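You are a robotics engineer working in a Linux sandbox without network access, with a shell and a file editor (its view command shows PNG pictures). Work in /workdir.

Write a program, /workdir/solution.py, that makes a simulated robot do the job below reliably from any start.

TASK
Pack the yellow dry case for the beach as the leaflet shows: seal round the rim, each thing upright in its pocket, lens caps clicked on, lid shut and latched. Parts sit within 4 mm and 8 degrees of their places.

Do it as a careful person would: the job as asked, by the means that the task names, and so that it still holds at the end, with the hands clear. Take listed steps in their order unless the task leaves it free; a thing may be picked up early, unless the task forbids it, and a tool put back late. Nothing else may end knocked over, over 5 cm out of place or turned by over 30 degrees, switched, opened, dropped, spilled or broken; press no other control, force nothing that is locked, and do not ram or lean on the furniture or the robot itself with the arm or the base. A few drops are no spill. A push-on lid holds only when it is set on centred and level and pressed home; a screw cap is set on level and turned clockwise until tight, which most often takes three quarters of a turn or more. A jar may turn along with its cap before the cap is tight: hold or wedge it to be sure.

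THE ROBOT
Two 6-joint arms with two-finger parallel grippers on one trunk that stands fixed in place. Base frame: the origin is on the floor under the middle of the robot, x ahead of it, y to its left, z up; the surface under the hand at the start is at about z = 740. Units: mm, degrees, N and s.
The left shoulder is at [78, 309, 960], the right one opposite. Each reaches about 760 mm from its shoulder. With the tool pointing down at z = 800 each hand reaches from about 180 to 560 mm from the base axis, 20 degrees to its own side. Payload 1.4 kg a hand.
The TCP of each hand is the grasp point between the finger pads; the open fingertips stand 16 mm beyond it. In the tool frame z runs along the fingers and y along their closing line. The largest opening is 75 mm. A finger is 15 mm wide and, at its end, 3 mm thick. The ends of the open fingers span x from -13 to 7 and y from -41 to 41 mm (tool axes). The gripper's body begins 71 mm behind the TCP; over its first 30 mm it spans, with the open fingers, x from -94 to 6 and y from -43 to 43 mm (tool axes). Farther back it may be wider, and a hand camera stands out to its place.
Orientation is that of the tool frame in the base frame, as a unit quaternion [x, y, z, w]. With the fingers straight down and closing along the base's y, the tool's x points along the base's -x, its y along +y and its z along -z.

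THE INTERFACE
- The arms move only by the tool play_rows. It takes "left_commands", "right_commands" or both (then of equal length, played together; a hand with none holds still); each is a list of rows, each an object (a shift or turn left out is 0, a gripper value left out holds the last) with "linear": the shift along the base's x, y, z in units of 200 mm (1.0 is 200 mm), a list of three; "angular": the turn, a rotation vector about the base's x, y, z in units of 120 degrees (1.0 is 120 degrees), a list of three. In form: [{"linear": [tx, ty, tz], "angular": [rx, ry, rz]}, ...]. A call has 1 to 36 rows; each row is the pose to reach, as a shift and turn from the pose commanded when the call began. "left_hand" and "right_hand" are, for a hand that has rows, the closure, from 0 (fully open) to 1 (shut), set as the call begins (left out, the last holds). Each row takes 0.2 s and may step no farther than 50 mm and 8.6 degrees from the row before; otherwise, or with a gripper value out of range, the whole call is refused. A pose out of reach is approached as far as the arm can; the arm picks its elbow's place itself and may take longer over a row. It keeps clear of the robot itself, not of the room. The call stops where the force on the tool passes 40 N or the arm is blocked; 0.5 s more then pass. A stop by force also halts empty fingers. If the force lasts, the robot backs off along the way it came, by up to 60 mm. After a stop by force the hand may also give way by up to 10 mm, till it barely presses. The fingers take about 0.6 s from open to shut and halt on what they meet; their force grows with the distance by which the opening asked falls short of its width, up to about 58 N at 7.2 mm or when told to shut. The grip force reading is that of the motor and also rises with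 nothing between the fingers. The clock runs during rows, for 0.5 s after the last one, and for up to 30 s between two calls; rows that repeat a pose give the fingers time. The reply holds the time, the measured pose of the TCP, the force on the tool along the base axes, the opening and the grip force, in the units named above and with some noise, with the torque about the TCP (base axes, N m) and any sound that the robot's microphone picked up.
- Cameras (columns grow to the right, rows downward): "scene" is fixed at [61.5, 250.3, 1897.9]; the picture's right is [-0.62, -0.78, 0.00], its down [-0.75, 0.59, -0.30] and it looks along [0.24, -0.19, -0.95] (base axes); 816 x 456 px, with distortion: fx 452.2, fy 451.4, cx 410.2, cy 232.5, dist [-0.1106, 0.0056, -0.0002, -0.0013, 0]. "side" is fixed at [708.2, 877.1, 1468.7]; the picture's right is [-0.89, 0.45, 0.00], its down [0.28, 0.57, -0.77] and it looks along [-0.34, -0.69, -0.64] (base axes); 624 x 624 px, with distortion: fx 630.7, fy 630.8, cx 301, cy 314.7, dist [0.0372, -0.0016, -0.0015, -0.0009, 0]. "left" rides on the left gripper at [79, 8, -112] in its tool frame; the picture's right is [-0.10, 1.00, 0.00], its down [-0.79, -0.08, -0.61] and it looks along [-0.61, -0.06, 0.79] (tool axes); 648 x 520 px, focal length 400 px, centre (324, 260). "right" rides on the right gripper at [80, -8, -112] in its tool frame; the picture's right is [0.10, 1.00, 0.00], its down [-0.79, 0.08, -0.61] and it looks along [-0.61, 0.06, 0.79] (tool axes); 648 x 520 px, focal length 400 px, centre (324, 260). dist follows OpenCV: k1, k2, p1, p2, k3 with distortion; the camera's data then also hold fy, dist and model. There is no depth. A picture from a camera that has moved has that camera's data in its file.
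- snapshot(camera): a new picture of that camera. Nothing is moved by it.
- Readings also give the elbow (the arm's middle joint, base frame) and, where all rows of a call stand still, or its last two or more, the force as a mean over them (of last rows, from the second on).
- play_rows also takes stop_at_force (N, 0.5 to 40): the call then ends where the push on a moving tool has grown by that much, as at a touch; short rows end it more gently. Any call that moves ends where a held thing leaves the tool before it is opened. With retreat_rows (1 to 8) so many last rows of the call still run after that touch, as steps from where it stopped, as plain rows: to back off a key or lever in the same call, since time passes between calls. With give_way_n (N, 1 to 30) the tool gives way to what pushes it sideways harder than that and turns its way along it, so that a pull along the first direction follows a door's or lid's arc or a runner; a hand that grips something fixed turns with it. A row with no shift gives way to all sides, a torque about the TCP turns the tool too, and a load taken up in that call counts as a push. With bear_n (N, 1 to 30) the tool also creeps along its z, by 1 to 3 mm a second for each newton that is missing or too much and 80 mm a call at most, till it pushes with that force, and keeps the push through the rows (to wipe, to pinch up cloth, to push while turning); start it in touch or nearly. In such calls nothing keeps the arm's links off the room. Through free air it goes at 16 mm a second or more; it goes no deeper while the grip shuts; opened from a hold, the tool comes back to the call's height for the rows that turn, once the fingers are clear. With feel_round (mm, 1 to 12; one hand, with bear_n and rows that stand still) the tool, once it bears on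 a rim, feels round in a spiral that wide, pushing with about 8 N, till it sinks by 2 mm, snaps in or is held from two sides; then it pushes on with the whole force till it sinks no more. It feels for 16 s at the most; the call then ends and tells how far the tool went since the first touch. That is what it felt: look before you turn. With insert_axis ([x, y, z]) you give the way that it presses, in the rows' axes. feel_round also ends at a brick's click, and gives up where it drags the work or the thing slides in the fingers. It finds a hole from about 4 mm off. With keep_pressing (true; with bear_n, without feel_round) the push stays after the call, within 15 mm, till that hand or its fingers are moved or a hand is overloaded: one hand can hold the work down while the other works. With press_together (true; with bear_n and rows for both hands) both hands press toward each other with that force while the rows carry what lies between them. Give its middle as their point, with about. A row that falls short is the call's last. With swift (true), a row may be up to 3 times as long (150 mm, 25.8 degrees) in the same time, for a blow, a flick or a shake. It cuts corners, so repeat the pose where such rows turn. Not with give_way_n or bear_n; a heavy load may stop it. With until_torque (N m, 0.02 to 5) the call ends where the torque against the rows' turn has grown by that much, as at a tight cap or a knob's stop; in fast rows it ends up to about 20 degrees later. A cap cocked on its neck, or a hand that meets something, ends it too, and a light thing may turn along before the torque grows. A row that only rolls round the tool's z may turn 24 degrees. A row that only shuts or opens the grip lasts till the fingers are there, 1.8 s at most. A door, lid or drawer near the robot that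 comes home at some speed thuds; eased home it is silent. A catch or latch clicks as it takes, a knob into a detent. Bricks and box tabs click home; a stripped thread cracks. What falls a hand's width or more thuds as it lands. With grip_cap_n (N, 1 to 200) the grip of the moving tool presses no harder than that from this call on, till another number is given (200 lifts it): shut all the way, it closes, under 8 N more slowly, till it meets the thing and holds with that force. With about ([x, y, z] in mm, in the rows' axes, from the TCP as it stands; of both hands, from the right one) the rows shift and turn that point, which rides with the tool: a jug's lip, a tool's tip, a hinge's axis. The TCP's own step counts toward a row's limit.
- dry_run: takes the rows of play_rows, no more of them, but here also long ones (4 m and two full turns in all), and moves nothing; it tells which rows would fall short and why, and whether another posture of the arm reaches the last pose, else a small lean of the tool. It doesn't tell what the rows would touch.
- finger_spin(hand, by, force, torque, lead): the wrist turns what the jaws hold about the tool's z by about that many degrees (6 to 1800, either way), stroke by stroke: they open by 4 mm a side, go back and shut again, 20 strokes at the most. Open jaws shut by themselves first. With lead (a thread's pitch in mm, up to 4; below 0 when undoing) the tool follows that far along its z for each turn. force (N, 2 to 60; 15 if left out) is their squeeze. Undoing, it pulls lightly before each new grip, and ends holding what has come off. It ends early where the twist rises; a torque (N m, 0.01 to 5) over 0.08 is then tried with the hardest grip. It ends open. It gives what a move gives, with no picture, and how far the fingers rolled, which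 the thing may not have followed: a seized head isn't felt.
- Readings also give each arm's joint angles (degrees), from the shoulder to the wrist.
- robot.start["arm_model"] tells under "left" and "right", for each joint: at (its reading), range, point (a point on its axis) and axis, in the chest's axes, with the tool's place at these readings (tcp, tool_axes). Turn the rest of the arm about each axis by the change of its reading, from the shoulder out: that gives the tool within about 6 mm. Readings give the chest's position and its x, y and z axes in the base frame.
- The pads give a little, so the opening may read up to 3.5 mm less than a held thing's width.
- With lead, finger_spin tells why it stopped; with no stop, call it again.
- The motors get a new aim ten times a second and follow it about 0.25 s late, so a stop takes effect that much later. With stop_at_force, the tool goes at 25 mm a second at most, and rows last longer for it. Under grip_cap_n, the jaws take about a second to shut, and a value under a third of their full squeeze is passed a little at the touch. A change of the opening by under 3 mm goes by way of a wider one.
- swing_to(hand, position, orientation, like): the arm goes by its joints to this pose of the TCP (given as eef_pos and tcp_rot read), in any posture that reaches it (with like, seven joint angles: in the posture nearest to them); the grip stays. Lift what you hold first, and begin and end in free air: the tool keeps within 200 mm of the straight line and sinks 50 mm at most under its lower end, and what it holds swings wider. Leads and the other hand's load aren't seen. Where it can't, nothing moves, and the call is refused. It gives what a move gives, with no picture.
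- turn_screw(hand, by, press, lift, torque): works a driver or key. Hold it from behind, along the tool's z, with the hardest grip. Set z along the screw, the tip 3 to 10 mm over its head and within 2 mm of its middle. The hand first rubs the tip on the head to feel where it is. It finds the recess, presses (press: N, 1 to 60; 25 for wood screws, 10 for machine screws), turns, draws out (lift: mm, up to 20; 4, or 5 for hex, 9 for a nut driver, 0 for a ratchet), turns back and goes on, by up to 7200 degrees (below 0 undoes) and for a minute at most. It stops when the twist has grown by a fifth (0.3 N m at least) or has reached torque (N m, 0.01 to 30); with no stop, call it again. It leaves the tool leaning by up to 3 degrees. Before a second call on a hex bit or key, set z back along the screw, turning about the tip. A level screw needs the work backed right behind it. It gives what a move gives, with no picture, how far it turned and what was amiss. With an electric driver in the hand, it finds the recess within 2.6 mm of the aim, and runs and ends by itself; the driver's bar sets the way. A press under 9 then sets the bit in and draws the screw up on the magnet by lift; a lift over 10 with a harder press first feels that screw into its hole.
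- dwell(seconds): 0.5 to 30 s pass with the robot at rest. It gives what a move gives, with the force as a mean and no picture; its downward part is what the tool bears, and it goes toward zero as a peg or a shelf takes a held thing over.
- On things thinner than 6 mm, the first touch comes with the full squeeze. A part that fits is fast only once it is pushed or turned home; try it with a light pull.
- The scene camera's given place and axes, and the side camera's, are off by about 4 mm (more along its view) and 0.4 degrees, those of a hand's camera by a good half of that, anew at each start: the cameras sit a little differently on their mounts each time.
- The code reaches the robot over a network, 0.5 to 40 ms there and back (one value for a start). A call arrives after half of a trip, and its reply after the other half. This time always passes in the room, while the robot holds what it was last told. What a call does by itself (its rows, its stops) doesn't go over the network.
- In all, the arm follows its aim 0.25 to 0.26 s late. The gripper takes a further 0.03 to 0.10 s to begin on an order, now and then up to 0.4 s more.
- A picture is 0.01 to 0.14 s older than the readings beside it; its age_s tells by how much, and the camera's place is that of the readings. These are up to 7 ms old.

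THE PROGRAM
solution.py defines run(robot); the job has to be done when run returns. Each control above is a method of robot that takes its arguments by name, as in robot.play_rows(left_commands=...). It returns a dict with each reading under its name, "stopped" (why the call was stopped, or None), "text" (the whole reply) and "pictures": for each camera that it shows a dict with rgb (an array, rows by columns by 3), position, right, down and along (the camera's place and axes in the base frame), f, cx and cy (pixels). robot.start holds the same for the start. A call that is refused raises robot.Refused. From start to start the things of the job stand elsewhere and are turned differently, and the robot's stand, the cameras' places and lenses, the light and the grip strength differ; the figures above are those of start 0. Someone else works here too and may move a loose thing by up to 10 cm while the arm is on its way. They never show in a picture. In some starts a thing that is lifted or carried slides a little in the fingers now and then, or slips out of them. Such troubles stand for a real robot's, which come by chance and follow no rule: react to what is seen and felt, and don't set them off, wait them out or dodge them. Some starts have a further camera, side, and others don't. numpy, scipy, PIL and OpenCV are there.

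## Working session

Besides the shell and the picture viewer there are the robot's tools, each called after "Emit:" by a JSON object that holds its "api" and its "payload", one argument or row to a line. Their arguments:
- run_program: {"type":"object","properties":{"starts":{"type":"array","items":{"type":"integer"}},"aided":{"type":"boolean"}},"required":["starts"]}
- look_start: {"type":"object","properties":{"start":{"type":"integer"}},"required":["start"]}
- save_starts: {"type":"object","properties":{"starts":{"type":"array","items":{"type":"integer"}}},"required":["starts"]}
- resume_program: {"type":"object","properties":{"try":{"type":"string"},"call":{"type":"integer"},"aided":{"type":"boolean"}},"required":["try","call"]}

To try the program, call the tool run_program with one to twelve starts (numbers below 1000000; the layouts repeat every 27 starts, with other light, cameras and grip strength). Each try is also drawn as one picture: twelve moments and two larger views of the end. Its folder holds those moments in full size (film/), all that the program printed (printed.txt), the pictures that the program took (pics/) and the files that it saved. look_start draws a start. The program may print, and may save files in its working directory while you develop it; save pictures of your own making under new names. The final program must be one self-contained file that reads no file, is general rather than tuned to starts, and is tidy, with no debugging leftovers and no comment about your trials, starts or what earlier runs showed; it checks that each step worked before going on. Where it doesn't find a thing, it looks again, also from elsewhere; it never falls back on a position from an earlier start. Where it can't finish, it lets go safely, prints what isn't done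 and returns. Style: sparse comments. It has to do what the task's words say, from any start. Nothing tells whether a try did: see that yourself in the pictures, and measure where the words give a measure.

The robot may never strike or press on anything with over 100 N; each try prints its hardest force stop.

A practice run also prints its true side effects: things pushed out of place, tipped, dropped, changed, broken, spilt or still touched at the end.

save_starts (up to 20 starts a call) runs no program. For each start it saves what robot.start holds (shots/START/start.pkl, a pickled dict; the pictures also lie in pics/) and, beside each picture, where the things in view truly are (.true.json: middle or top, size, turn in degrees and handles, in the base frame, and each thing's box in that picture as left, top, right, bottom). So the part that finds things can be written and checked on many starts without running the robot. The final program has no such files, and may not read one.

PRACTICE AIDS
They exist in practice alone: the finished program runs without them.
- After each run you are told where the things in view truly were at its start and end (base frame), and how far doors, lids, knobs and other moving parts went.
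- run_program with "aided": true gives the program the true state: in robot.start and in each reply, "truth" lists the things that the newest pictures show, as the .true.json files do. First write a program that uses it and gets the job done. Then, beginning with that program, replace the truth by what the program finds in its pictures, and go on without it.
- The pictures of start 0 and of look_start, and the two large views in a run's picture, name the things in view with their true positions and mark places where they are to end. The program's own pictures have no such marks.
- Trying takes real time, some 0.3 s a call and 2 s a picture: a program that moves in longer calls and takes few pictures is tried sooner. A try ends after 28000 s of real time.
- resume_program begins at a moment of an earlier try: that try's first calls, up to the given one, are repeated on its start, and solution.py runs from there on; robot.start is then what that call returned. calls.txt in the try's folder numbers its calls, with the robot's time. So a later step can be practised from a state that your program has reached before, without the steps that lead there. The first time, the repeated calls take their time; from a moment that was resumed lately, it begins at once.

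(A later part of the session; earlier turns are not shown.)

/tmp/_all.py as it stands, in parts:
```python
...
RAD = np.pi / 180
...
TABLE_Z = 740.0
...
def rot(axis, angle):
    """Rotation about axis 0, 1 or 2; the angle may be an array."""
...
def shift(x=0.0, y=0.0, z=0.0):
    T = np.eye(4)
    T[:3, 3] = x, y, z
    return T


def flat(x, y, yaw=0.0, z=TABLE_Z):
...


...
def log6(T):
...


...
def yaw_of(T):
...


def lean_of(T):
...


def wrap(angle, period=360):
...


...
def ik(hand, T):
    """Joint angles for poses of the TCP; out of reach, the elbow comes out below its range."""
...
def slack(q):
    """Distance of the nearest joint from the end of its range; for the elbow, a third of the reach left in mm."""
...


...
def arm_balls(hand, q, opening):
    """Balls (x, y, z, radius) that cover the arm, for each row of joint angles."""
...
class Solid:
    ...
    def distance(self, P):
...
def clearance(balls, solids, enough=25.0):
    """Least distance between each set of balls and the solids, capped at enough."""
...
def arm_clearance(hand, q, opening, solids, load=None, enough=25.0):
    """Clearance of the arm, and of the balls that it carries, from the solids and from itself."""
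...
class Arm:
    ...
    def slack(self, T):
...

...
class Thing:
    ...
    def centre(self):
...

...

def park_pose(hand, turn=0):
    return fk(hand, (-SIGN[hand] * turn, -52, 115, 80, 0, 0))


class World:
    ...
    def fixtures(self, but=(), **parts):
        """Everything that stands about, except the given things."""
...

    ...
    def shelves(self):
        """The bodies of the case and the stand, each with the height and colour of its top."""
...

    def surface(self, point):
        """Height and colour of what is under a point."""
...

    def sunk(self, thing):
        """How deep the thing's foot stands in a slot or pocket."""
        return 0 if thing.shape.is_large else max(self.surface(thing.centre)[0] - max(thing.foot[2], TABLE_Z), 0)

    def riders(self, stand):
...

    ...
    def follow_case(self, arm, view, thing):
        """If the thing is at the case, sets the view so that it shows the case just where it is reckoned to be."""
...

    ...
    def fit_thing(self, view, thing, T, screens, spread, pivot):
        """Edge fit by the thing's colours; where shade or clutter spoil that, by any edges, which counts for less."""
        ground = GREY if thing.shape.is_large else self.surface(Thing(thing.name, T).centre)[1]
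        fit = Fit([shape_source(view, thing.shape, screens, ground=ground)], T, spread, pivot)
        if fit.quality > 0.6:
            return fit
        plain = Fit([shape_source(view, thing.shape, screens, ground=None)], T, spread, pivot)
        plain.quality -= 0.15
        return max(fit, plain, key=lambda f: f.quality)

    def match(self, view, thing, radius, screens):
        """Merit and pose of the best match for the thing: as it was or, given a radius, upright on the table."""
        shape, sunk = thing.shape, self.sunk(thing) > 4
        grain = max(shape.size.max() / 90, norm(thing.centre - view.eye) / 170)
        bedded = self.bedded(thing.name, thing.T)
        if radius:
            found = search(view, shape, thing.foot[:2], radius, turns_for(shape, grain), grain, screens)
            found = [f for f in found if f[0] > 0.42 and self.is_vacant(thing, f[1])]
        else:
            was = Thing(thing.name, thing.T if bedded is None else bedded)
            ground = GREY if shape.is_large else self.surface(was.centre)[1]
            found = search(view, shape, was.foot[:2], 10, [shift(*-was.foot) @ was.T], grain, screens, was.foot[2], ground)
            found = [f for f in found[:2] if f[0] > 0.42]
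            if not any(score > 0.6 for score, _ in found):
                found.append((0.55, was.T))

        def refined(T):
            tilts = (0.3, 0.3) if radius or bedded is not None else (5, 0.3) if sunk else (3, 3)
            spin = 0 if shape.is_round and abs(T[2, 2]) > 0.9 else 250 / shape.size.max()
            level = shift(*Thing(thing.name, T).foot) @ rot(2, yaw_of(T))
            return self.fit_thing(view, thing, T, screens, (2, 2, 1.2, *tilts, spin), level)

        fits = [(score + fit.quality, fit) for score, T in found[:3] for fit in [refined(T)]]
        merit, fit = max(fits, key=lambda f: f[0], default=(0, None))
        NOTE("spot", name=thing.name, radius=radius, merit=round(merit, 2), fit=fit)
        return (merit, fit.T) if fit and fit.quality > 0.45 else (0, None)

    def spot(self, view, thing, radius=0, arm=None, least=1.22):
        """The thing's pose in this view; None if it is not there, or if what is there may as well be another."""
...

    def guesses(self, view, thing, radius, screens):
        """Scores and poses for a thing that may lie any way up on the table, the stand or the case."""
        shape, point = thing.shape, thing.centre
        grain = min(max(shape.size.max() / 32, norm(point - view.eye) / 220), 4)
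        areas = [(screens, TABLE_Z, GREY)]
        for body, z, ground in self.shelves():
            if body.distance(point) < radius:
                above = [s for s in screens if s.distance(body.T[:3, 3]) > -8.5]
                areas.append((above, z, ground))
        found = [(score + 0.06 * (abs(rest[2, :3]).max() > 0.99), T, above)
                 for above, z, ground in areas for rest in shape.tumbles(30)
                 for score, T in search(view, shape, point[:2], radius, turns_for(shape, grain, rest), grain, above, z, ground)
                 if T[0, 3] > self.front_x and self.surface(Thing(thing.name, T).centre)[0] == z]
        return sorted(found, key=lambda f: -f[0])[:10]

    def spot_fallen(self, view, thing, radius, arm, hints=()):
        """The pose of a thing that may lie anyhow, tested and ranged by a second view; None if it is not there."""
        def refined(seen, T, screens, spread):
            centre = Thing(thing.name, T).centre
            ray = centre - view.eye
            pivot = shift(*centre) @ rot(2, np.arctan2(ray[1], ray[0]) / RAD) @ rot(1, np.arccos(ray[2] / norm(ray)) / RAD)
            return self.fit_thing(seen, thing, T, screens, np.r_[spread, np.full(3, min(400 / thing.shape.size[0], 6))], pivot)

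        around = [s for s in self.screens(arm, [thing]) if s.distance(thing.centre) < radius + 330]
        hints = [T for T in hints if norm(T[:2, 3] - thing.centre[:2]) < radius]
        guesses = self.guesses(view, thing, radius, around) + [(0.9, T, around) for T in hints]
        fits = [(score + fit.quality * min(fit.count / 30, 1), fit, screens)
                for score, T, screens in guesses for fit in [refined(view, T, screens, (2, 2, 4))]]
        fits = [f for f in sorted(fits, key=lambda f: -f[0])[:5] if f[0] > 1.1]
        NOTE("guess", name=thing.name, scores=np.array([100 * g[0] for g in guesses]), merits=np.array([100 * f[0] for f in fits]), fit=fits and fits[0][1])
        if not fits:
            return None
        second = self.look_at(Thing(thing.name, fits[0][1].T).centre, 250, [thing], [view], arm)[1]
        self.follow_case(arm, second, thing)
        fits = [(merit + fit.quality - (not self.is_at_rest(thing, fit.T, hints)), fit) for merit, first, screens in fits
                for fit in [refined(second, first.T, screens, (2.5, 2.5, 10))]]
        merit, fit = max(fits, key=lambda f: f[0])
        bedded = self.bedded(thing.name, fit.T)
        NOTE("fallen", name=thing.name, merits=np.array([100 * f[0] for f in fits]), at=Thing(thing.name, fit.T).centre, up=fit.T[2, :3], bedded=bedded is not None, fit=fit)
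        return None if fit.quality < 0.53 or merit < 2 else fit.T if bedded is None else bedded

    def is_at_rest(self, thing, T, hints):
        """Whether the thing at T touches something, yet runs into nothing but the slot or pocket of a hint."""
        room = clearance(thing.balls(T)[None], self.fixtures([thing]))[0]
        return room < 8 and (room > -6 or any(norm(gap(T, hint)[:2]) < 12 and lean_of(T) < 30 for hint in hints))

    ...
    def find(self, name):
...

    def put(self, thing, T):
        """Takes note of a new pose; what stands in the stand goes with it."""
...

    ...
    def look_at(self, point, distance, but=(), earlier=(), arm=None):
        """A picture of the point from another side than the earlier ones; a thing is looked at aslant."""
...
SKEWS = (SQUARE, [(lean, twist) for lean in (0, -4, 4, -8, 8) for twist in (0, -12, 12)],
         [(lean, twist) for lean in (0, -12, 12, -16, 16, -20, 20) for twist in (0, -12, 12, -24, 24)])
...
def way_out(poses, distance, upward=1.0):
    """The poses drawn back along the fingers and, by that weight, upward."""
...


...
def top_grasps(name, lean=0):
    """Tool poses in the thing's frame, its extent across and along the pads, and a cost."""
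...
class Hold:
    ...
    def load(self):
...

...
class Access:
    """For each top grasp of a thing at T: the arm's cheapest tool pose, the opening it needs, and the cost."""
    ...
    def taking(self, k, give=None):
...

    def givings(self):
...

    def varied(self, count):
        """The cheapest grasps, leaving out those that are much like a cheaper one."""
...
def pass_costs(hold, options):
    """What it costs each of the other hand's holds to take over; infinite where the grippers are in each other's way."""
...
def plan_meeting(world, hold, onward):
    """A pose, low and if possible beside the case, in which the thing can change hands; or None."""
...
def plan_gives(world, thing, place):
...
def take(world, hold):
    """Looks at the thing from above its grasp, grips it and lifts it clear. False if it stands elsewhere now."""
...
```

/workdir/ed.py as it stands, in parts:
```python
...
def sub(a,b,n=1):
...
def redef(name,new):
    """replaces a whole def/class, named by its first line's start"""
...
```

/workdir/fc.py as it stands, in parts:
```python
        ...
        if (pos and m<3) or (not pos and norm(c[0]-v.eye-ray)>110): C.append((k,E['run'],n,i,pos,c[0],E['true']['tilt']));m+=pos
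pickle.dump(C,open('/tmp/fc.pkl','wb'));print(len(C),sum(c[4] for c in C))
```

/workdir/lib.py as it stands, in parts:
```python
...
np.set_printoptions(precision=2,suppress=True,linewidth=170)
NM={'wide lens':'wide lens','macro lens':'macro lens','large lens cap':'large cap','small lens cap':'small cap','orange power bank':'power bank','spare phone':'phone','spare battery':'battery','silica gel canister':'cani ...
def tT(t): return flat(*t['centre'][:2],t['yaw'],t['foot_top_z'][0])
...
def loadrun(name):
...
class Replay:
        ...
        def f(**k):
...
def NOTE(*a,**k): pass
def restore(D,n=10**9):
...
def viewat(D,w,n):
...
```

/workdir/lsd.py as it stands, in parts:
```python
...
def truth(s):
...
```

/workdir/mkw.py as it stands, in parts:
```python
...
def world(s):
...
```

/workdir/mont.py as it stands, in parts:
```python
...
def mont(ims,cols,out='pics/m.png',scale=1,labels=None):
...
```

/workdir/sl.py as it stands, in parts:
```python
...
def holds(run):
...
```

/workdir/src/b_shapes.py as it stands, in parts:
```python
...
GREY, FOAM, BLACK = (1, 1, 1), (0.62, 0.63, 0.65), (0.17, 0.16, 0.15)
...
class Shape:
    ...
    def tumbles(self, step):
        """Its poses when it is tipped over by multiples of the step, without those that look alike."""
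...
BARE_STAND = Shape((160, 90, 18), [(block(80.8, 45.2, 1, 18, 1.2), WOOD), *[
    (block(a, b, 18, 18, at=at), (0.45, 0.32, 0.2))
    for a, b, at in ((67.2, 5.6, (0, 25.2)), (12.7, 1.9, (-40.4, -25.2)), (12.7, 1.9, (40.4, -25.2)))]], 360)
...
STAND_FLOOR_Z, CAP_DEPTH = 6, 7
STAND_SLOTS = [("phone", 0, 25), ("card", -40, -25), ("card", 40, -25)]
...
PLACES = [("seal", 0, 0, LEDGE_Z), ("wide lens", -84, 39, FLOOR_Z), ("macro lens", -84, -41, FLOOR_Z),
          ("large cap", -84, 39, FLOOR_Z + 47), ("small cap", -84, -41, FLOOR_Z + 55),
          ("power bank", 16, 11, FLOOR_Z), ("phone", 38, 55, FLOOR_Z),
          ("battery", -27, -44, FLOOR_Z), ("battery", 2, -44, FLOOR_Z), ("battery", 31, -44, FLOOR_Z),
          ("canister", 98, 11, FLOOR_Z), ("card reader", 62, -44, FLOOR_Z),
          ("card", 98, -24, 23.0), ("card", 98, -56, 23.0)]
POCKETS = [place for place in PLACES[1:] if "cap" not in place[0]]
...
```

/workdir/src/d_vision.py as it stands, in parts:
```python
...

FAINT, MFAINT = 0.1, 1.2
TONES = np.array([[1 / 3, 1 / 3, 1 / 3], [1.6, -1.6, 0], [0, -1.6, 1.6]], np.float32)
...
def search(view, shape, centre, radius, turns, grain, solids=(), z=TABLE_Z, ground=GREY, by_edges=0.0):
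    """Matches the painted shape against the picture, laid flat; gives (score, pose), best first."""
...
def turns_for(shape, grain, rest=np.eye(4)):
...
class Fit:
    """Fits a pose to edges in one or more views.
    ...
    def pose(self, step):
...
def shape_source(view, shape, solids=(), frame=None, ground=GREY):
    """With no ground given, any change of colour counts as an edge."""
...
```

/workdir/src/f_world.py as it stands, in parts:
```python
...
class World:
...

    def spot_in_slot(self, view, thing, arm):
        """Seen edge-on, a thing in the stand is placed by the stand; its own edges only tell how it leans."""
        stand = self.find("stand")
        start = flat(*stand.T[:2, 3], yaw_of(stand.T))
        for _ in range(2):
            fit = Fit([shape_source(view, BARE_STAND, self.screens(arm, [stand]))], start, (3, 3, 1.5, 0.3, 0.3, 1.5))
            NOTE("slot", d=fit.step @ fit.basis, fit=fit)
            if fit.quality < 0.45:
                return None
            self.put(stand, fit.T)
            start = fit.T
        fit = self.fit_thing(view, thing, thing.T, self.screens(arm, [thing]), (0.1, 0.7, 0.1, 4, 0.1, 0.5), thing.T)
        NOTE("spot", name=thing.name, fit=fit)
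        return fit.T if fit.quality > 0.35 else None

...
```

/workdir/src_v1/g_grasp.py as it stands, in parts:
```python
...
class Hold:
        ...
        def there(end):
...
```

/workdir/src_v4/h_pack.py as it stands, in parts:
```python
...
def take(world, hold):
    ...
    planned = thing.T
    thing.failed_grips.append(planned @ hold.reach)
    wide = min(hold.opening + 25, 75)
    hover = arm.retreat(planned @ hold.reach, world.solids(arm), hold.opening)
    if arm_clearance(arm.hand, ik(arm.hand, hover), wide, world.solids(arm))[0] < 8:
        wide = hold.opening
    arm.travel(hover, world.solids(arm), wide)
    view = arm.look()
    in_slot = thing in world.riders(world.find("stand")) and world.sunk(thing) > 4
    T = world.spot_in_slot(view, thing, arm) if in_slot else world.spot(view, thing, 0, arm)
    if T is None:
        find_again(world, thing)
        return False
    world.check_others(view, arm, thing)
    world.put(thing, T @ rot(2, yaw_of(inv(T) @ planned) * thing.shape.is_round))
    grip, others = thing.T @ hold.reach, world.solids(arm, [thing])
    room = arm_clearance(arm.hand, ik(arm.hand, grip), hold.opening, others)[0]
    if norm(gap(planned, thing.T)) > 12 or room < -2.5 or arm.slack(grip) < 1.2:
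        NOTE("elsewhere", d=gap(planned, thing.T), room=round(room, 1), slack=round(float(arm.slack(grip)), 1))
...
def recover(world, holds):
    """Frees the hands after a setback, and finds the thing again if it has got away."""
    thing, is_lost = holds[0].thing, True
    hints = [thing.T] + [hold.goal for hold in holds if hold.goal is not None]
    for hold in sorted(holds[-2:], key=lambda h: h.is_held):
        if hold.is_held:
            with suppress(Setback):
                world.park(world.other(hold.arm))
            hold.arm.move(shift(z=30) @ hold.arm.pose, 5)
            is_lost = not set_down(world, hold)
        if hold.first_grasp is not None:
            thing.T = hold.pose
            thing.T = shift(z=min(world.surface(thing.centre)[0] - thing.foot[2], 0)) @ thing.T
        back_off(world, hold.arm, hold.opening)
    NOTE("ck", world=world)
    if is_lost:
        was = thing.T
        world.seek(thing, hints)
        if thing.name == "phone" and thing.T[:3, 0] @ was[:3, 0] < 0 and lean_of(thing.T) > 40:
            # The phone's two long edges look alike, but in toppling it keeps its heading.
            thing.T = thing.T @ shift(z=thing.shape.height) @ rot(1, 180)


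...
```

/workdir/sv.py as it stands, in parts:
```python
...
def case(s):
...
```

```bash
cd /workdir; cat > t.py <<'E'
from ed import *
redef('    def guesses','''
    def likeness(self, view, thing, screens):
        """How much the picture looks like the thing, just where it is."""
        shape, foot = thing.shape, thing.foot
        found = search(view, shape, foot[:2], 3, [shift(*-foot) @ thing.T], fine_grain(view, thing), screens, foot[2],
                       self.ground(thing), BYE)
        return found[0][0] if found else 0.2

    def guesses(self, view, thing, radius, screens):
        """Poses for a thing that may lie any way up on the table, the stand or the case, the best first."""
        shape, point, grain = thing.shape, thing.centre, fine_grain(view, thing)
        found = []
        for z, ground in [(TABLE_Z, GREY)] + [top for body, *top in self.shelves() if body.distance(point) < radius]:
            above = screens if z == TABLE_Z else self.above_shelves(screens)
            found += [(score + 0.08 * (abs(rest[2, :3]).max() > 0.99), T) for rest in shape.tumbles(30)
                      for score, T in search(view, shape, point[:2], radius, turns_for(shape, grain, rest), grain, above, z, ground, BYE)
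                      if T[0, 3] > self.front_x and self.surface(Thing(thing.name, T).centre)[0] == z]
        return [T for _, T in sorted(found, key=lambda f: -f[0])[:10]]

    def weigh(self, view, thing, T, screens, eye, depth):
        """Refines a guessed pose, most freely along the ray from the eye; gives its merit and the new pose."""
        guess = Thing(thing.name, T)
        ray = guess.centre - eye
        pivot = shift(*guess.centre) @ rot(2, np.arctan2(ray[1], ray[0]) / RAD) @ rot(1, np.arccos(ray[2] / norm(ray)) / RAD)
        screens = screens if self.surface(guess.centre)[0] == TABLE_Z else self.above_shelves(screens)
        fit = self.fit_thing(view, thing, T, screens, np.r_[2.3, 2.3, depth, np.full(3, min(400 / thing.shape.size[0], 6))], pivot)
        merit = self.likeness(view, Thing(thing.name, fit.T), screens) + fit.quality * min(fit.count / 30, 1)
        return merit - self.oddness(thing, fit.T), fit.T
''')
redef('    def spot_fallen','''
    def spot_fallen(self, view, thing, radius, arm, hints=()):
        """The pose of a thing that may lie anyhow, tested and ranged by a second view; None if it is not there."""
        screens = [s for s in self.screens(arm, [thing]) if s.distance(thing.centre) < radius + 330]
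        poses = self.guesses(view, thing, radius, screens) + [T for T in hints if norm(T[:2, 3] - thing.centre[:2]) < radius]
        firsts = sorted((self.weigh(view, thing, T, screens, view.eye, 5) for T in poses), key=lambda f: -f[0])
        firsts = [f for f in firsts[:5] if f[0] > 0.8]
        NOTE("guess", name=thing.name, merits=np.array([100 * f[0] for f in firsts]))
        if not firsts:
            return None
        second = self.look_at(Thing(thing.name, firsts[0][1]).centre, 250, [thing], [view], arm)[1]
        self.follow_case(arm, second, thing)
        both = [(first + merit, T) for first, guess in firsts for merit, T in [self.weigh(second, thing, guess, screens, view.eye, 10)]]
        merit, T = max(both, key=lambda f: f[0])
        bedded = self.bedded(thing.name, T)
        NOTE("fallen", name=thing.name, merits=np.array([100 * f[0] for f in both]), at=Thing(thing.name, T).centre, up=T[2, :3], bedded=bedded is not None)
        return None if merit < 2.2 else T if bedded is None else bedded
''')
redef('    def is_at_rest','''
    def oddness(self, thing, T):
        """What speaks against a pose: it leans, it hangs in the air, or it runs into something other than a pocket or slot."""
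        hollows = [Thing(name, self.case @ shift(x, y, z)) for name, x, y, z in set(POCKETS) - set(self.filled)]
        hollows += [Thing(name, self.find("stand").T @ shift(x, y, STAND_FLOOR_Z)) for name, x, y in STAND_SLOTS]
        balls, solids = thing.balls(T), self.fixtures([thing])
        outside = clearance(balls[:, None], [hollow.solids()[0] for hollow in hollows]) > 4
        room = clearance(balls[:, None], solids)
        misfit = max(room.min() - 6, -room[outside].min(initial=0) - 6, 0)
        return min(misfit / 20, 0.4) + 0.15 * (outside.all() and self.bedded(thing.name, T) is None)
''')
sub('''    def sunk(self, thing):''','''    def ground(self, thing):
        return GREY if thing.shape.is_large else self.surface(thing.centre)[1]

    def above_shelves(self, solids):
        return [s for s in solids if all(s.distance(body.T[:3, 3]) > -8.5 for body, _, _ in self.shelves())]

    def sunk(self, thing):''')
sub('''        ground = GREY if thing.shape.is_large else self.surface(Thing(thing.name, T).centre)[1]
        fit = Fit([shape_source(view, thing.shape, screens, ground=ground)], T, spread, pivot)''','''        fit = Fit([shape_source(view, thing.shape, screens, ground=self.ground(Thing(thing.name, T)))], T, spread, pivot)''')
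sub('''            ground = GREY if shape.is_large else self.surface(was.centre)[1]
''','')
sub("screens, was.foot[2], ground)","screens, was.foot[2], self.ground(was))")
sub('''def park_pose(''','''def fine_grain(view, thing):
    return min(max(thing.shape.size.max() / 36, norm(thing.centre - view.eye) / 220), 4)


def park_pose(''')
sub("FAINT, MFAINT = 0.1, 1.2","FAINT, MFAINT, BYE = 0.1, 1.2, 0.5")
E
python3 - < t.py; cat > fd.py <<'E'
from lib import *
import lib
C=pickle.load(open('/tmp/fc.pkl','rb'));DD={};R=[]
for a in sys.argv[2:]: exec('lib.'+a)
for j,(k,run,n,i,pos,c,tilt) in list(enumerate(C))[int(sys.argv[1])::2]:
    D=DD.get(run) or DD.setdefault(run,loadrun(run));w=restore(D,n);a,v=viewat(D,w,n);t=w.loose[i]
    if t.name in('phone','card') or PLACES[6] in w.filled: w.find('stand').shape=BARE_STAND
    t.T=flat(*c[:2],0,max(c[2]-t.shape.height/2,740));w.follow_case(a,v,t);rad=25+.4*t.shape.size.max() if pos else 110
    scr=[s for s in w.screens(a,[t]) if s.distance(t.centre)<rad+330]
    F=[(*w.weigh(v,t,T,scr,v.eye,5),r) for r,T in enumerate(w.guesses(v,t,rad,scr))]
    ok=lambda T:pos and norm(Thing(t.name,T).centre-c)<24 and min(abs(lean_of(T)-tilt),abs(180-lean_of(T)-tilt) if t.name in('canister','card reader','power bank') else 99)<14
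    g=max([f for f in F if ok(f[1])],key=lambda f:f[0],default=(0,None,-1));b=max([f for f in F if not ok(f[1])],key=lambda f:f[0],default=(0,None,-1))
    R.append((j,k,t.name,pos,g[0],g[2],b[0],0 if b[1] is None else lean_of(b[1]),0 if g[1] is None else w.oddness(t,g[1])))
pickle.dump(R,open(f'/tmp/fd{sys.argv[1]}.pkl','wb'))
E
cat > fd.sh <<'E'
export OMP_NUM_THREADS=1; cd /workdir; (python3 - 0 "$@" < fd.py & python3 - 1 "$@" < fd.py; wait)
python3 - <<'F'
import pickle,itertools,numpy as np
R=sorted(sum((pickle.load(open(f'/tmp/fd{k}.pkl','rb')) for k in (0,1)),[]));P=[r for r in R if r[3]]
print('right',sum(r[4]>r[6] and r[4]>1 for r in P),'of',len(P),'mean',np.mean([r[4] for r in P]).round(2),'neg',sorted(round(r[6],2).__float__() for r in R if not r[3]))
for k,G in itertools.groupby(P,lambda r:r[1:3]):
    G=list(G)
    if any(r[4]<max(r[6]+.1,1.15) for r in G): print(k,'  '.join(f"#{r[0]} {r[4]:.2f}(r{r[5]} o{r[8]:.2f})/{r[6]:.2f}@{r[7]:.0f}" for r in G))
F
E
time bash fd.sh
```

```text
right 52 of 58 mean 1.47 neg [0.0, 0.0, 0.78, 0.91, 0.91, 0.97, 1.0, 1.09, 1.15, 1.19, 1.22]
(6, 'seal') #6 1.01(r1 o0.00)/0.62@3  #7 1.16(r0 o0.00)/0.88@3
(7, 'macro lens') #9 1.05(r7 o0.00)/1.03@140  #10 0.84(r4 o0.00)/0.94@80  #12 0.00(r-1 o0.00)/0.83@95
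(11, 'battery') #16 1.13(r0 o0.00)/0.98@109  #17 1.47(r0 o0.00)/1.06@169  #18 1.44(r0 o0.00)/1.42@143
(18, 'phone') #21 1.60(r0 o0.01)/1.28@6  #22 1.09(r0 o0.44)/0.68@114
(21, 'battery') #23 1.03(r2 o0.15)/0.90@7  #24 1.36(r0 o0.00)/1.08@19  #25 1.42(r0 o0.00)/1.09@30
(27, 'macro lens') #31 1.51(r5 o0.00)/1.29@39  #32 1.10(r1 o0.00)/1.24@89  #33 1.18(r2 o0.00)/1.17@87
(45, 'phone') #41 1.74(r2 o0.00)/1.74@114  #42 1.80(r2 o0.00)/1.73@110
(49, 'battery') #47 1.48(r0 o0.00)/1.59@22  #48 1.42(r0 o0.00)/1.21@23
(53, 'battery') #51 1.08(r1 o0.15)/1.20@74  #52 1.34(r0 o0.15)/1.11@7  #53 1.10(r0 o0.00)/0.89@32
(61, 'battery') #56 1.36(r0 o0.00)/1.12@6  #57 1.37(r1 o0.00)/1.36@31  #58 1.41(r1 o0.00)/1.17@34
(65, 'card') #65 1.87(r0 o0.00)/1.82@71  #66 1.82(r0 o0.00)/1.61@26
real	3m12.811s
user	6m16.486s
sys	0m0.493s
```

```bash
cd /workdir; cat > t.py <<'E'
from ed import *
redef('    def spot_in_slot','''
    def slot_of(self, thing):
        """The thing's pose in the stand's frame if it stands in a slot of its kind, or else None."""
        lies = inv(self.find("stand").T) @ thing.T
        for name, x, y in STAND_SLOTS:
            if name == thing.name and norm(lies[:2, 3] - (x, y)) < 25 and lean_of(lies) < 25 and self.sunk(thing) > 4:
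                return flat(x, y, yaw_of(lies) - wrap(yaw_of(lies), 180), STAND_FLOOR_Z)
        return None

    def spot_in_slot(self, view, thing, slot, arm):
        """Seen edge-on, a thing in the stand is placed by the stand; its own edges only tell how it leans."""
        stand = self.find("stand")
        source, spread = shape_source(view, BARE_STAND, self.screens(arm, [stand])), np.array([3, 3, 1.5, 0.4, 0.4, 1.5])
        starts = [Fit([source], flat(*stand.T[:2, 3], yaw_of(stand.T)), spread * wide).T for wide in (1, (4, 4, 3, 1, 1, 2))]
        fit = max((Fit([source], T, spread) for T in starts), key=lambda f: f.quality)
        NOTE("slot", d=log6(inv(stand.T) @ fit.T), fit=fit)
        if fit.quality < 0.5:
            return None
        self.put(stand, fit.T)
        T = fit.T @ slot
        fit = self.fit_thing(view, thing, T, self.screens(arm, [thing]), (0.1, 0.7, 0.1, 4, 0.1, 0.5), T)
        NOTE("spot", name=thing.name, fit=fit)
        return fit.T if fit.quality > 0.35 else None
''')
sub('''    in_slot = thing in world.riders(world.find("stand")) and world.sunk(thing) > 4
    T = world.spot_in_slot(view, thing, arm) if in_slot else world.spot(view, thing, 0, arm)
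''','''    slot = world.slot_of(thing)
    T = world.spot(view, thing, 0, arm) if slot is None else world.spot_in_slot(view, thing, slot, arm)
''')
sub('''    thing, is_lost = holds[0].thing, True
''','''    thing, is_lost = holds[0].thing, any(hold.first_grasp is not None for hold in holds)
''')
E
python3 - < t.py; sed -n '1,400p' /tmp/top.txt | grep -E "python|Cpu" | sed -n '20,30p'; cat feas.py
```

```text
 6796 agent     20   0  589372 205700  58788 R  39.4   5.0   0:28.25 python3.13
 6860 agent     20   0  574512 191832  59312 R  39.4   4.7   0:26.49 python3.13
 6852 agent     20   0  534696 152332  59480 S   9.9   3.7   0:23.55 python3.13
%Cpu(s): 97.6 us,  2.4 sy,  0.0 ni,  0.0 id,  0.0 wa,  0.0 hi,  0.0 si,  0.0 st 
 6860 agent     20   0  573128 190204  59312 R  88.3   4.7   0:37.41 python3.13
 6777 agent     20   0  616484 234524  59512 R  63.8   5.7   0:50.15 python3.13
 6760 agent     20   0  617908 234564  59076 S  34.3   5.7   0:46.43 python3.13
 6768 agent     20   0  618492 235804  59464 S   9.8   5.8   0:30.88 python3.13
%Cpu(s):  4.9 us,  2.4 sy,  0.0 ni, 92.7 id,  0.0 wa,  0.0 hi,  0.0 si,  0.0 st 
 6765 agent     20   0   19468  15848   8756 S   9.9   0.4   0:01.53 python3.13
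%Cpu(s):  2.4 us,  2.4 sy,  0.0 ni, 95.1 id,  0.0 wa,  0.0 hi,  0.0 si,  0.0 st 
from mkw import *
for s in map(int,sys.argv[1:]) if sys.argv[1:] else range(27):
    w=world(s);out=[]
    for place in PLACES:
        name,x,y,z=place;goal=w.case@shift(x,y,LIP_Z-2 if name=='seal' else z);th=w.find(name)
        if th is None: w.filled.append(place);continue
        t=time.time();ch=plan_holds(w,th,place);t=time.time()-t
        if not ch:
            w.lid=LID_UPRIGHT if w.lid>110 else LID_OPEN-2;out.append(f'LID{w.lid}');ch=plan_holds(w,th,place)
        if not ch: out.append(name+' NONE')
        elif len(ch)>1 or ch[-1].cost>6:
            out.append(f"{name[:6]} c={ch[-1].cost:.0f} t={t:.0f} skew={norm(gap(ch[0].reach,ch[0].grasp)[3:]):.0f} "+' '.join(f"{h.arm.hand[0]}{180-lean_of(h.grasp):.0f}/{h.width:.0f}"+('' if h.meeting is None else str(h.meeting[:3,3].round().astype(int))) for h in ch))
        w.loose.remove(th);w.filled.append(place)
    print(s,' | '.join(out),flush=True)
```

```bash
cd /workdir; export OMP_NUM_THREADS=1; (python3 - 10 22 24 26 1 5 < feas.py & python3 - 20 23 25 3 9 < feas.py; wait)
```

```text
20 LID88 | batter c=8 t=4 skew=13 r30/36
23 phone c=18 t=2 skew=8 r30/9 l50/9[ 463 -162  817]
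25 phone c=10 t=1 skew=0 l55/9
10 LID88 | phone NONE
22 power  c=9 t=3 skew=180 r0/21 l90/58[ 380 -148  824] r40/21[ 381 -152  822]
24 phone c=10 t=2 skew=0 r30/9 l55/9[ 463 -162  817]
26 LID88 | power  c=7 t=0 skew=180 r65/21 | LID120 | phone c=15 t=1 skew=20 r25/9 | card c=6 t=0 skew=8 r20/2
1 phone c=17 t=1 skew=8 r5/9 l90/66[ 460 -148  819] r45/9[ 469 -154  869] | batter c=24 t=1 skew=23 r65/18
5 
3 power  c=13 t=3 skew=0 r0/21 l90/21[ 474 -135  847] r180/21[ 454 -185  862] l20/21[454 -28 902] | phone c=9 t=1 skew=0 r50/9 l55/9[ 463 -162  817] | card c=10 t=22 skew=12 l35/2 | card c=14 t=25 skew=16 l40/2
9 power  c=10 t=1 skew=180 l55/21 | phone c=9 t=0 skew=0 l50/9 | card c=18 t=1 skew=4 l60/2 r105/2[ 466 -168  887] l30/2[459 -89 837]
```

Emit:
{"api": "look_start", "payload": {
  "start": 10
}}

```text
t: 0.0
left_eef_pos: [289.0, 415.6, 990.3]
left_tcp_rot: [-0.001, 1.0, 0.004, -0.002]
left_wrist_force: [0.5, -0.5, -0.3]
left_torque: [0.03, 0.01, 0.0]
left_grip_width: 74.9
left_grip_force: 0.0
left_joint angles: [-22.8, 5.3, 0.0, 96.7, 78.0, 90.4, -22.7]
left_elbow: [101.0, 317.0, 1223.0]
right_eef_pos: [223.1, -502.8, 969.1]
right_tcp_rot: [0.003, 1.0, -0.006, -0.001]
right_wrist_force: [0.5, -0.9, 0.8]
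right_torque: [0.02, 0.0, 0.05]
right_grip_width: 74.9
right_grip_force: 0.1
right_joint angles: [-44.1, 3.6, 0.0, 103.3, 72.7, 90.6, -43.9]
right_elbow: [86.0, -326.0, 1222.9]
chest position: [0.0, -0.1, 960.0]
chest axes: [[1.0, 0.0, 0.0], [0.0, 1.0, 0.0], [0.0, 0.0, 1.0]]
pictures: runs/026_start10/pics/000_scene.png, runs/026_start10/pics/000_right.png, runs/026_start10/pics/000_left.png, runs/026_start10/pics/000_side.png
```

```bash
cd /workdir; python3 - <<'E'
from mont import *
a=cv2.imread('shots/10/pics/000_scene.png')[:,:,::-1];print(a.shape)
import glob;print(glob.glob('shots/10/pics/*'))
b=cv2.imread('shots/10/pics/000_side.png')[:,:,::-1]
mont([cv2.resize(a,None,fx=700/a.shape[0],fy=700/a.shape[0])[:,150:900],cv2.resize(b,None,fx=700/b.shape[0],fy=700/b.shape[0])[:,:800]],2)
from lsd import truth
for t in truth(10):
    if t['name'] in('dry case','spare phone','slotted block','camera card'): print(t['name'],t['centre'],t['yaw'])
E
```

```text
(456, 816, 3)
['shots/10/pics/000_scene.png', 'shots/10/pics/000_left.json', 'shots/10/pics/000_left.png', 'shots/10/pics/000_side.true.json', 'shots/10/pics/000_scene.json', 'shots/10/pics/000_scene.true.json', 'shots/10/pics/000_right.true.json', 'shots/10/pics/000_right.png', 'shots/10/pics/000_left.true.json', 'shots/10/pics/000_side.json', 'shots/10/pics/000_right.json', 'shots/10/pics/000_side.png']
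camera card [525.0, -311.0, 762.0] -82.0
camera card [536.0, -390.0, 762.0] -82.0
dry case [517.0, 3.0, 766.0] -85.0
spare phone [580.0, -344.0, 779.0] -82.0
```

View /workdir/pics/m.png

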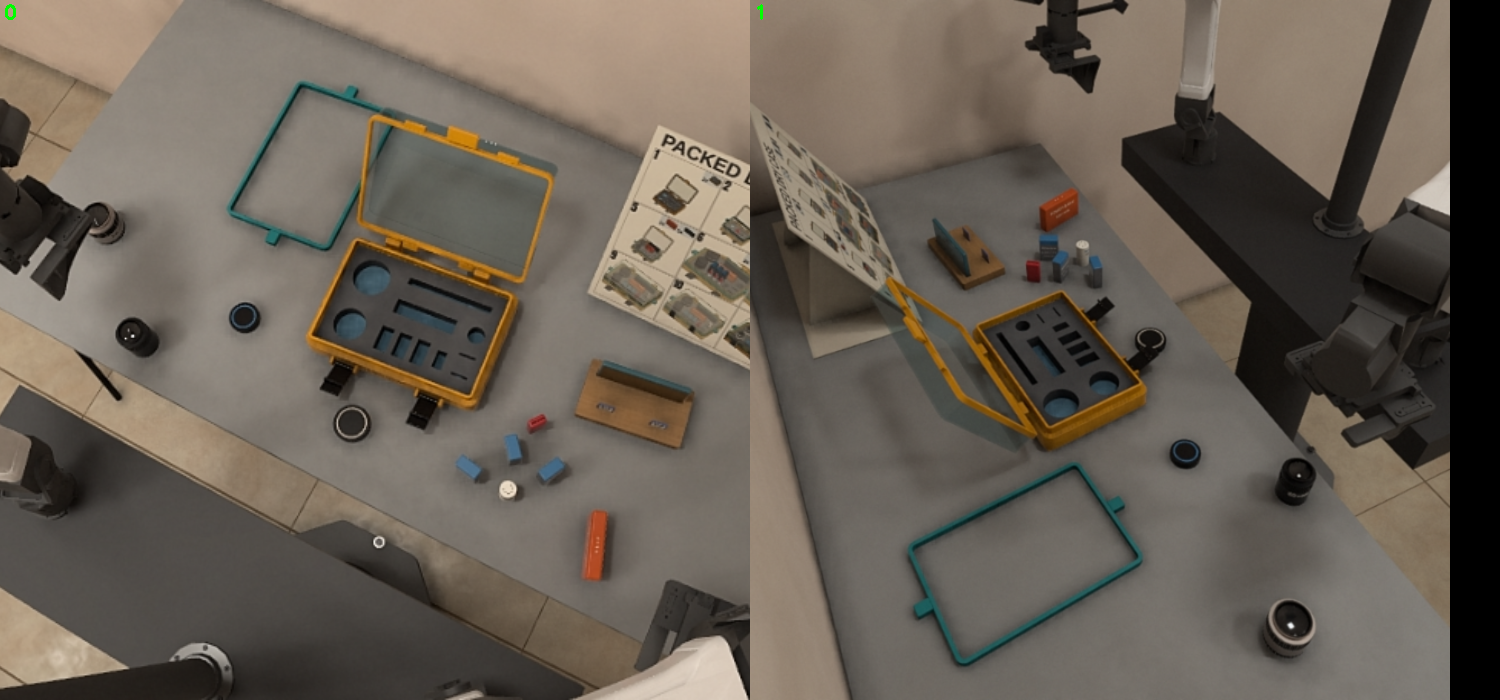

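```bash
cd /workdir; cat > t.py <<'E'
from mkw import *
w=world(10)
for p in PLACES[:6]:
    t=w.find(p[0]);w.filled.append(p)
    if t: w.loose.remove(t)
th=w.find('phone');sol=w.fixtures([th])
for sk in SKEWS: print('take',[(a.cost.min().round(1),np.isfinite(a.cost).sum()) for a in (Access(arm,th,th.T,sol,12,18,sk) for arm in w.arms)])
goal=w.case@shift(*PLACES[6][1:]);print(goal[:3,3])
for lean in (0,-3,3,-6,6,-9,9):
    G,wd,ln,c=top_grasps('phone',lean);P=(goal@rot(2,np.array([0,180]))[:,None]@G).reshape(-1,4,4)
    for arm in w.arms:
        s=np.min([arm.slack(X) for X in (P,shift(z=30)@P)],0);s2=np.min([arm.slack(X) for X in (way_out(P,20),way_out(P,55))],0);r=arm_clearance(arm.hand,ik(arm.hand,P),13,sol);k=np.argmax(np.where(r>.5,s,-99))
        print(lean,arm.hand,s[k].round(1),s2[k].round(1),r[k].round(1),ik(arm.hand,P[k]).round(),180-lean_of(P[k]),(inv(goal)@P[k])[:3,3])
E
python3 - < t.py
```

```text
take [(np.float64(inf), np.int64(0)), (np.float64(1.8), np.int64(99))]
take [(np.float64(inf), np.int64(0)), (np.float64(1.8), np.int64(367))]
take [(np.float64(inf), np.int64(0)), (np.float64(1.8), np.int64(423))]
[575.1  -30.06 752.  ]
0 left 15.1 16.3 1.5 [-18.  61.  64.  21. -53.  50.] 60.000000000000014 [-45.     0.    62.06]
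0 right 5.5 0.4 2.2 [ 10.  73.  45.  44.  74. -72.] 75.0 [30.  -0.  64.9]
-3 left 11.6 12.3 1.3 [-18.  63.  59.  26. -54.  49.] 60.04532427993023 [-45.     2.21  62.  ]
-3 right 9.0 3.9 1.8 [ 10.  70.  53.  38.  74. -72.] 75.02103883833477 [30.   -2.36 64.84]
3 left 18.7 20.3 1.3 [-18.  58.  70.  16. -52.  50.] 60.04532427993023 [-45.    -2.21  62.  ]
3 right 4.0 3.4 3.3 [11. 76. 41. 54. 44. 98.] 45.07846816689914 [20.   -1.98 57.5 ]
-6 left 8.1 8.4 1.1 [-17.  67.  52.  32. -55.  48.] 60.18104939309144 [-45.     4.42  61.83]
-6 right 12.4 7.6 1.4 [ 10.  67.  59.  31.  74. -72.] 75.08408532027028 [30.   -4.71 64.66]
6 left 22.3 24.0 1.1 [-19.  56.  74.  11. -50.  51.] 60.18104939309144 [-45.    -4.42  61.83]
6 right 7.5 7.3 2.7 [ 13.  70.  50.  46.  44. 101.] 45.31301879088403 [-0.   -5.2  69.28]
-9 left 4.6 4.5 0.8 [-17.  71.  44.  38. -56.  48.] 60.40643753757297 [-45.     6.61  61.54]
-9 right 15.1 12.2 14.4 [ 11.  63.  64.  29.  68. -74.] 70.2565386543101 [30.   -7.24 65.48]
9 left 25.8 27.8 3.9 [-19.  54.  79.   7. -49.  52.] 60.40643753757297 [-45.    -7.55  67.47]
9 right 11.1 11.4 2.5 [ 13.  67.  57.  39.  43. 101.] 45.70113375549536 [-0.   -7.78 68.94]
```

```bash
cd /workdir; cat >> t.py <<'E'
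print('---')
G,wd,ln,c=top_grasps('phone',0);P=goal@G;arm=w.arms[0]
for k in range(len(P)):
    S=[P[k],way_out(P[k],20),way_out(P[k],55),shift(z=30)@P[k]];sl=[arm.slack(X) for X in S]
    if min(sl)>0:
        r=[arm_clearance(arm.hand,ik(arm.hand,X),13,sol)[0] for X in S]
        if min(r)>-4:
            B=arm_balls(arm.hand,ik(arm.hand,S[int(np.argmin(r))]),13)[0];d=np.array([s.distance(B[:,:3])-B[:,3] for s in sol]);i,j=np.unravel_index(d.argmin(),d.shape)
            print(round(180-lean_of(P[k])),G[k][:3,3],np.array(sl),np.array(r),'solid',i,(inv(w.case)@sol[i].T)[:3,3],'ball',j-len(B))
E
python3 - < t.py | sed -n '/---/,$p'
```

```text
---
40 [-45.     0.    58.76] [2.99 2.81 1.89 1.3 ] [18.13 24.54 25.   25.  ] solid 8 [ 0.  84.  25.6] ball -199
45 [-15.     0.    58.26] [2.66 2.77 2.34 1.17] [ 4.77 24.43 25.   25.  ] solid 21 [-84.   39.   65.5] ball -15
45 [-30.     0.    58.26] [4.58 4.61 4.02 3.02] [15.04 24.43 25.   25.  ] solid 21 [-84.   39.   65.5] ball -15
45 [-45.     0.    58.26] [6.4  6.34 5.59 4.79] [18.14 24.43 25.   25.  ] solid 8 [ 0.  84.  25.6] ball -199
50 [-15.     0.    57.65] [6.25 6.52 6.32 4.87] [-3.55 14.37 25.   20.05] solid 21 [-84.   39.   65.5] ball -15
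50 [-30.     0.    57.65] [8.08 8.25 7.87 6.66] [10.31 24.23 25.   25.  ] solid 9 [-127.     0.    25.6] ball -15
50 [-45.     0.    57.65] [9.78 9.85 9.29 8.32] [17.11 24.23 25.   25.  ] solid 13 [-132.9    0.    41.8] ball -14
55 [-30.     0.    56.91] [11.53 11.87 11.72 10.32] [-1.71 18.13 25.   18.07] solid 13 [-132.9    0.    41.8] ball -15
55 [-45.     0.    56.91] [13.11 13.33 12.97 11.86] [ 6.71 24.03 25.   25.  ] solid 13 [-132.9    0.    41.8] ball -14
60 [-45.     0.    56.06] [16.4  16.78 16.64 15.41] [-0.6  16.04 25.   18.87] solid 13 [-132.9    0.    41.8] ball -14
65 [-45.     0.    55.11] [19.66 20.22 20.35 18.98] [-3.96  8.68 25.    6.39] solid 5 [ 0.  0. 18.] ball -15
40 [-45.     0.    64.76] [2.69 2.44 1.41 0.91] [20.15 25.   25.   25.  ] solid 8 [ 0.  84.  25.6] ball -199
45 [-15.     0.    64.26] [2.4  2.44 1.89 0.82] [ 9.97 25.   25.   25.  ] solid 21 [-84.   39.   65.5] ball -15
45 [-30.     0.    64.26] [4.31 4.27 3.55 2.65] [18.93 25.   25.   25.  ] solid 21 [-84.   39.   65.5] ball -15
45 [-45.     0.    64.26] [6.12 5.99 5.11 4.4 ] [20.18 25.   25.   25.  ] solid 8 [ 0.  84.  25.6] ball -199
50 [-15.     0.    63.65] [6.02 6.21 5.88 4.53] [-0.1  19.01 25.   25.  ] solid 21 [-84.   39.   65.5] ball -15
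50 [-30.     0.    63.65] [7.84 7.94 7.43 6.31] [12.39 25.   25.   25.  ] solid 21 [-84.   39.   65.5] ball -15
50 [-45.     0.    63.65] [9.53 9.53 8.84 7.96] [20.21 25.   25.   25.  ] solid 8 [ 0.  84.  25.6] ball -199
55 [-30.     0.    62.91] [11.34 11.59 11.32 10.  ] [ 3.51 22.67 25.   22.05] solid 9 [-127.     0.    25.6] ball -15
55 [-45.     0.    62.91] [12.91 13.05 12.56 11.53] [11.01 25.   25.   25.  ] solid 13 [-132.9    0.    41.8] ball -14
60 [-45.     0.    62.06] [16.26 16.55 16.28 15.13] [ 1.51 19.87 25.   24.17] solid 13 [-132.9    0.    41.8] ball -15
65 [-45.     0.    61.11] [19.58 20.05 20.04 18.77] [-3.05 10.74 25.   11.16] solid 13 [-132.9    0.    41.8] ball -15
40 [-45.     0.    70.76] [2.37 2.06 0.91 0.51] [23.04 25.   25.   25.  ] solid 23 [16. 11. 41.] ball -111
45 [-15.     0.    70.26] [2.13 2.09 1.42 0.45] [15.42 25.   25.   25.  ] solid 21 [-84.   39.   65.5] ball -15
45 [-30.     0.    70.26] [4.02 3.91 3.07 2.25] [22.85 25.   25.   25.  ] solid 23 [16. 11. 41.] ball -111
45 [-45.     0.    70.26] [5.82 5.62 4.61 3.99] [22.85 25.   25.   25.  ] solid 23 [16. 11. 41.] ball -111
50 [-15.     0.    69.65] [5.77 5.89 5.43 4.17] [ 4.32 23.97 25.   25.  ] solid 21 [-84.   39.   65.5] ball -15
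50 [-30.     0.    69.65] [7.58 7.6  6.97 5.93] [15.32 25.   25.   25.  ] solid 21 [-84.   39.   65.5] ball -15
50 [-45.     0.    69.65] [9.27 9.19 8.37 7.57] [22.66 25.   25.   25.  ] solid 23 [16. 11. 41.] ball -111
55 [-15.     0.    68.91] [9.41 9.7  9.5  7.99] [-3.98 13.59 25.   18.54] solid 21 [-84.   39.   65.5] ball -15
55 [-30.     0.    68.91] [11.12 11.3  10.89  9.66] [ 8.82 25.   25.   25.  ] solid 9 [-127.     0.    25.6] ball -14
55 [-45.     0.    68.91] [12.69 12.75 12.12 11.19] [15.8 25.  25.  25. ] solid 13 [-132.9    0.    41.8] ball -14
60 [-30.     0.    68.06] [14.63 14.98 14.82 13.42] [-3.74 16.   25.   16.29] solid 13 [-132.9    0.    41.8] ball -15
60 [-45.     0.    68.06] [16.08 16.3  15.89 14.83] [ 4.88 24.17 25.   25.  ] solid 13 [-132.9    0.    41.8] ball -14
65 [-45.     0.    67.11] [19.47 19.87 19.71 18.53] [-2.85 13.73 25.   16.29] solid 13 [-132.9    0.    41.8] ball -15
```

```bash
cd /workdir; cat > t.py <<'E'
from mkw import *
import lib
w=world(10)
for p in PLACES[:6]:
    t=w.find(p[0]);w.filled.append(p)
    if t: w.loose.remove(t)
th=w.find('phone');sol=w.fixtures([th]);gives=plan_gives(w,th,PLACES[6]);take=Access(w.arms[1],th,th.T,sol,12,18)
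d=lambda G:f"{G[:3,3].round()} z{G[:3,2].round(1)} x{G[:3,0].round(1)}"
opts=gives[0].givings();print(len(opts),[g.cost.min() for g in gives])
for r,k in enumerate(take.varied(99)):
    h=take.taking(k);c=pass_costs(h,opts);j=c.argmin()
    print(r,d(h.grasp),h.cost.round(1),np.isfinite(c).sum(),*([c[j].round(1),d(opts[j].grasp),plan_meeting(w,h,opts[j]) is not None] if np.isfinite(c[j]) else []))
E
python3 - < t.py
```

```text
5 [np.float64(2.92338307927132), np.float64(inf)]
0 [ 0.  0. 59.] z[ 0.4 -0.  -0.9] x[ 0.9 -0.   0.4] 1.8 0
1 [15. -0. 59.] z[ 0.4 -0.  -0.9] x[ 0.9 -0.   0.4] 1.9 0
2 [-20.   0.  59.] z[ 0.3 -0.  -0.9] x[ 0.9 -0.   0.3] 2.5 0
3 [ 0.  0. 59.] z[ 0.2 -0.  -1. ] x[ 1.  -0.   0.2] 2.6 0
4 [ 0.  0. 64.] z[ 0.6 -0.  -0.8] x[ 0.8 -0.   0.6] 2.7 0
5 [ 0.  0. 59.] z[ 0.6  0.  -0.8] x[-0.8  0.  -0.6] 2.7 0
6 [30. -0. 59.] z[ 0.3 -0.  -0.9] x[ 0.9 -0.   0.3] 2.8 0
7 [-20.   0.  59.] z[ 0.6 -0.  -0.8] x[ 0.8 -0.   0.6] 3.0 0
8 [15. -0. 59.] z[ 0.2 -0.  -1. ] x[ 1.  -0.   0.2] 3.1 0
9 [-15.   0.  59.] z[ 0.6  0.  -0.8] x[-0.8  0.  -0.6] 3.1 0
10 [15. -0. 71.] z[ 0.5 -0.  -0.9] x[ 0.9 -0.   0.5] 3.2 0
11 [ 0.  0. 71.] z[ 0.5 -0.  -0.9] x[ 0.9 -0.   0.5] 3.2 0
12 [30. -0. 71.] z[ 0.5 -0.  -0.9] x[ 0.9 -0.   0.5] 3.7 0
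13 [-15.   0.  58.] z[ 0.8  0.  -0.6] x[-0.6  0.  -0.8] 3.7 0
14 [ 0.  0. 71.] z[ 0.3 -0.  -1. ] x[ 1.  -0.   0.3] 3.8 0
15 [-30.   0.  59.] z[ 0.6  0.  -0.8] x[-0.8  0.  -0.6] 4.0 0
16 [45. -0. 59.] z[ 0.3 -0.  -0.9] x[ 0.9 -0.   0.3] 4.0 0
17 [-20.   0.  71.] z[ 0.4 -0.  -0.9] x[ 0.9 -0.   0.4] 4.0 0
18 [15. -0. 71.] z[ 0.3 -0.  -1. ] x[ 1.  -0.   0.3] 4.1 0
19 [ 0.  0. 70.] z[ 0.7  0.  -0.7] x[-0.7  0.  -0.7] 4.2 0
20 [-15.   0.  71.] z[ 0.6  0.  -0.8] x[-0.8  0.  -0.6] 4.8 0
21 [20.  0. 71.] z[ 0.6  0.  -0.8] x[-0.8  0.  -0.6] 4.9 0
22 [-20.   0.  70.] z[ 0.6 -0.  -0.8] x[ 0.8 -0.   0.6] 4.9 0
23 [30. -0. 71.] z[ 0.3 -0.  -1. ] x[ 1.  -0.   0.3] 5.0 0
24 [45. -0. 71.] z[ 0.4 -0.  -0.9] x[ 0.9 -0.   0.4] 5.0 0
25 [-45.   0.  59.] z[ 0.5  0.  -0.9] x[-0.9  0.  -0.5] 5.4 0
```

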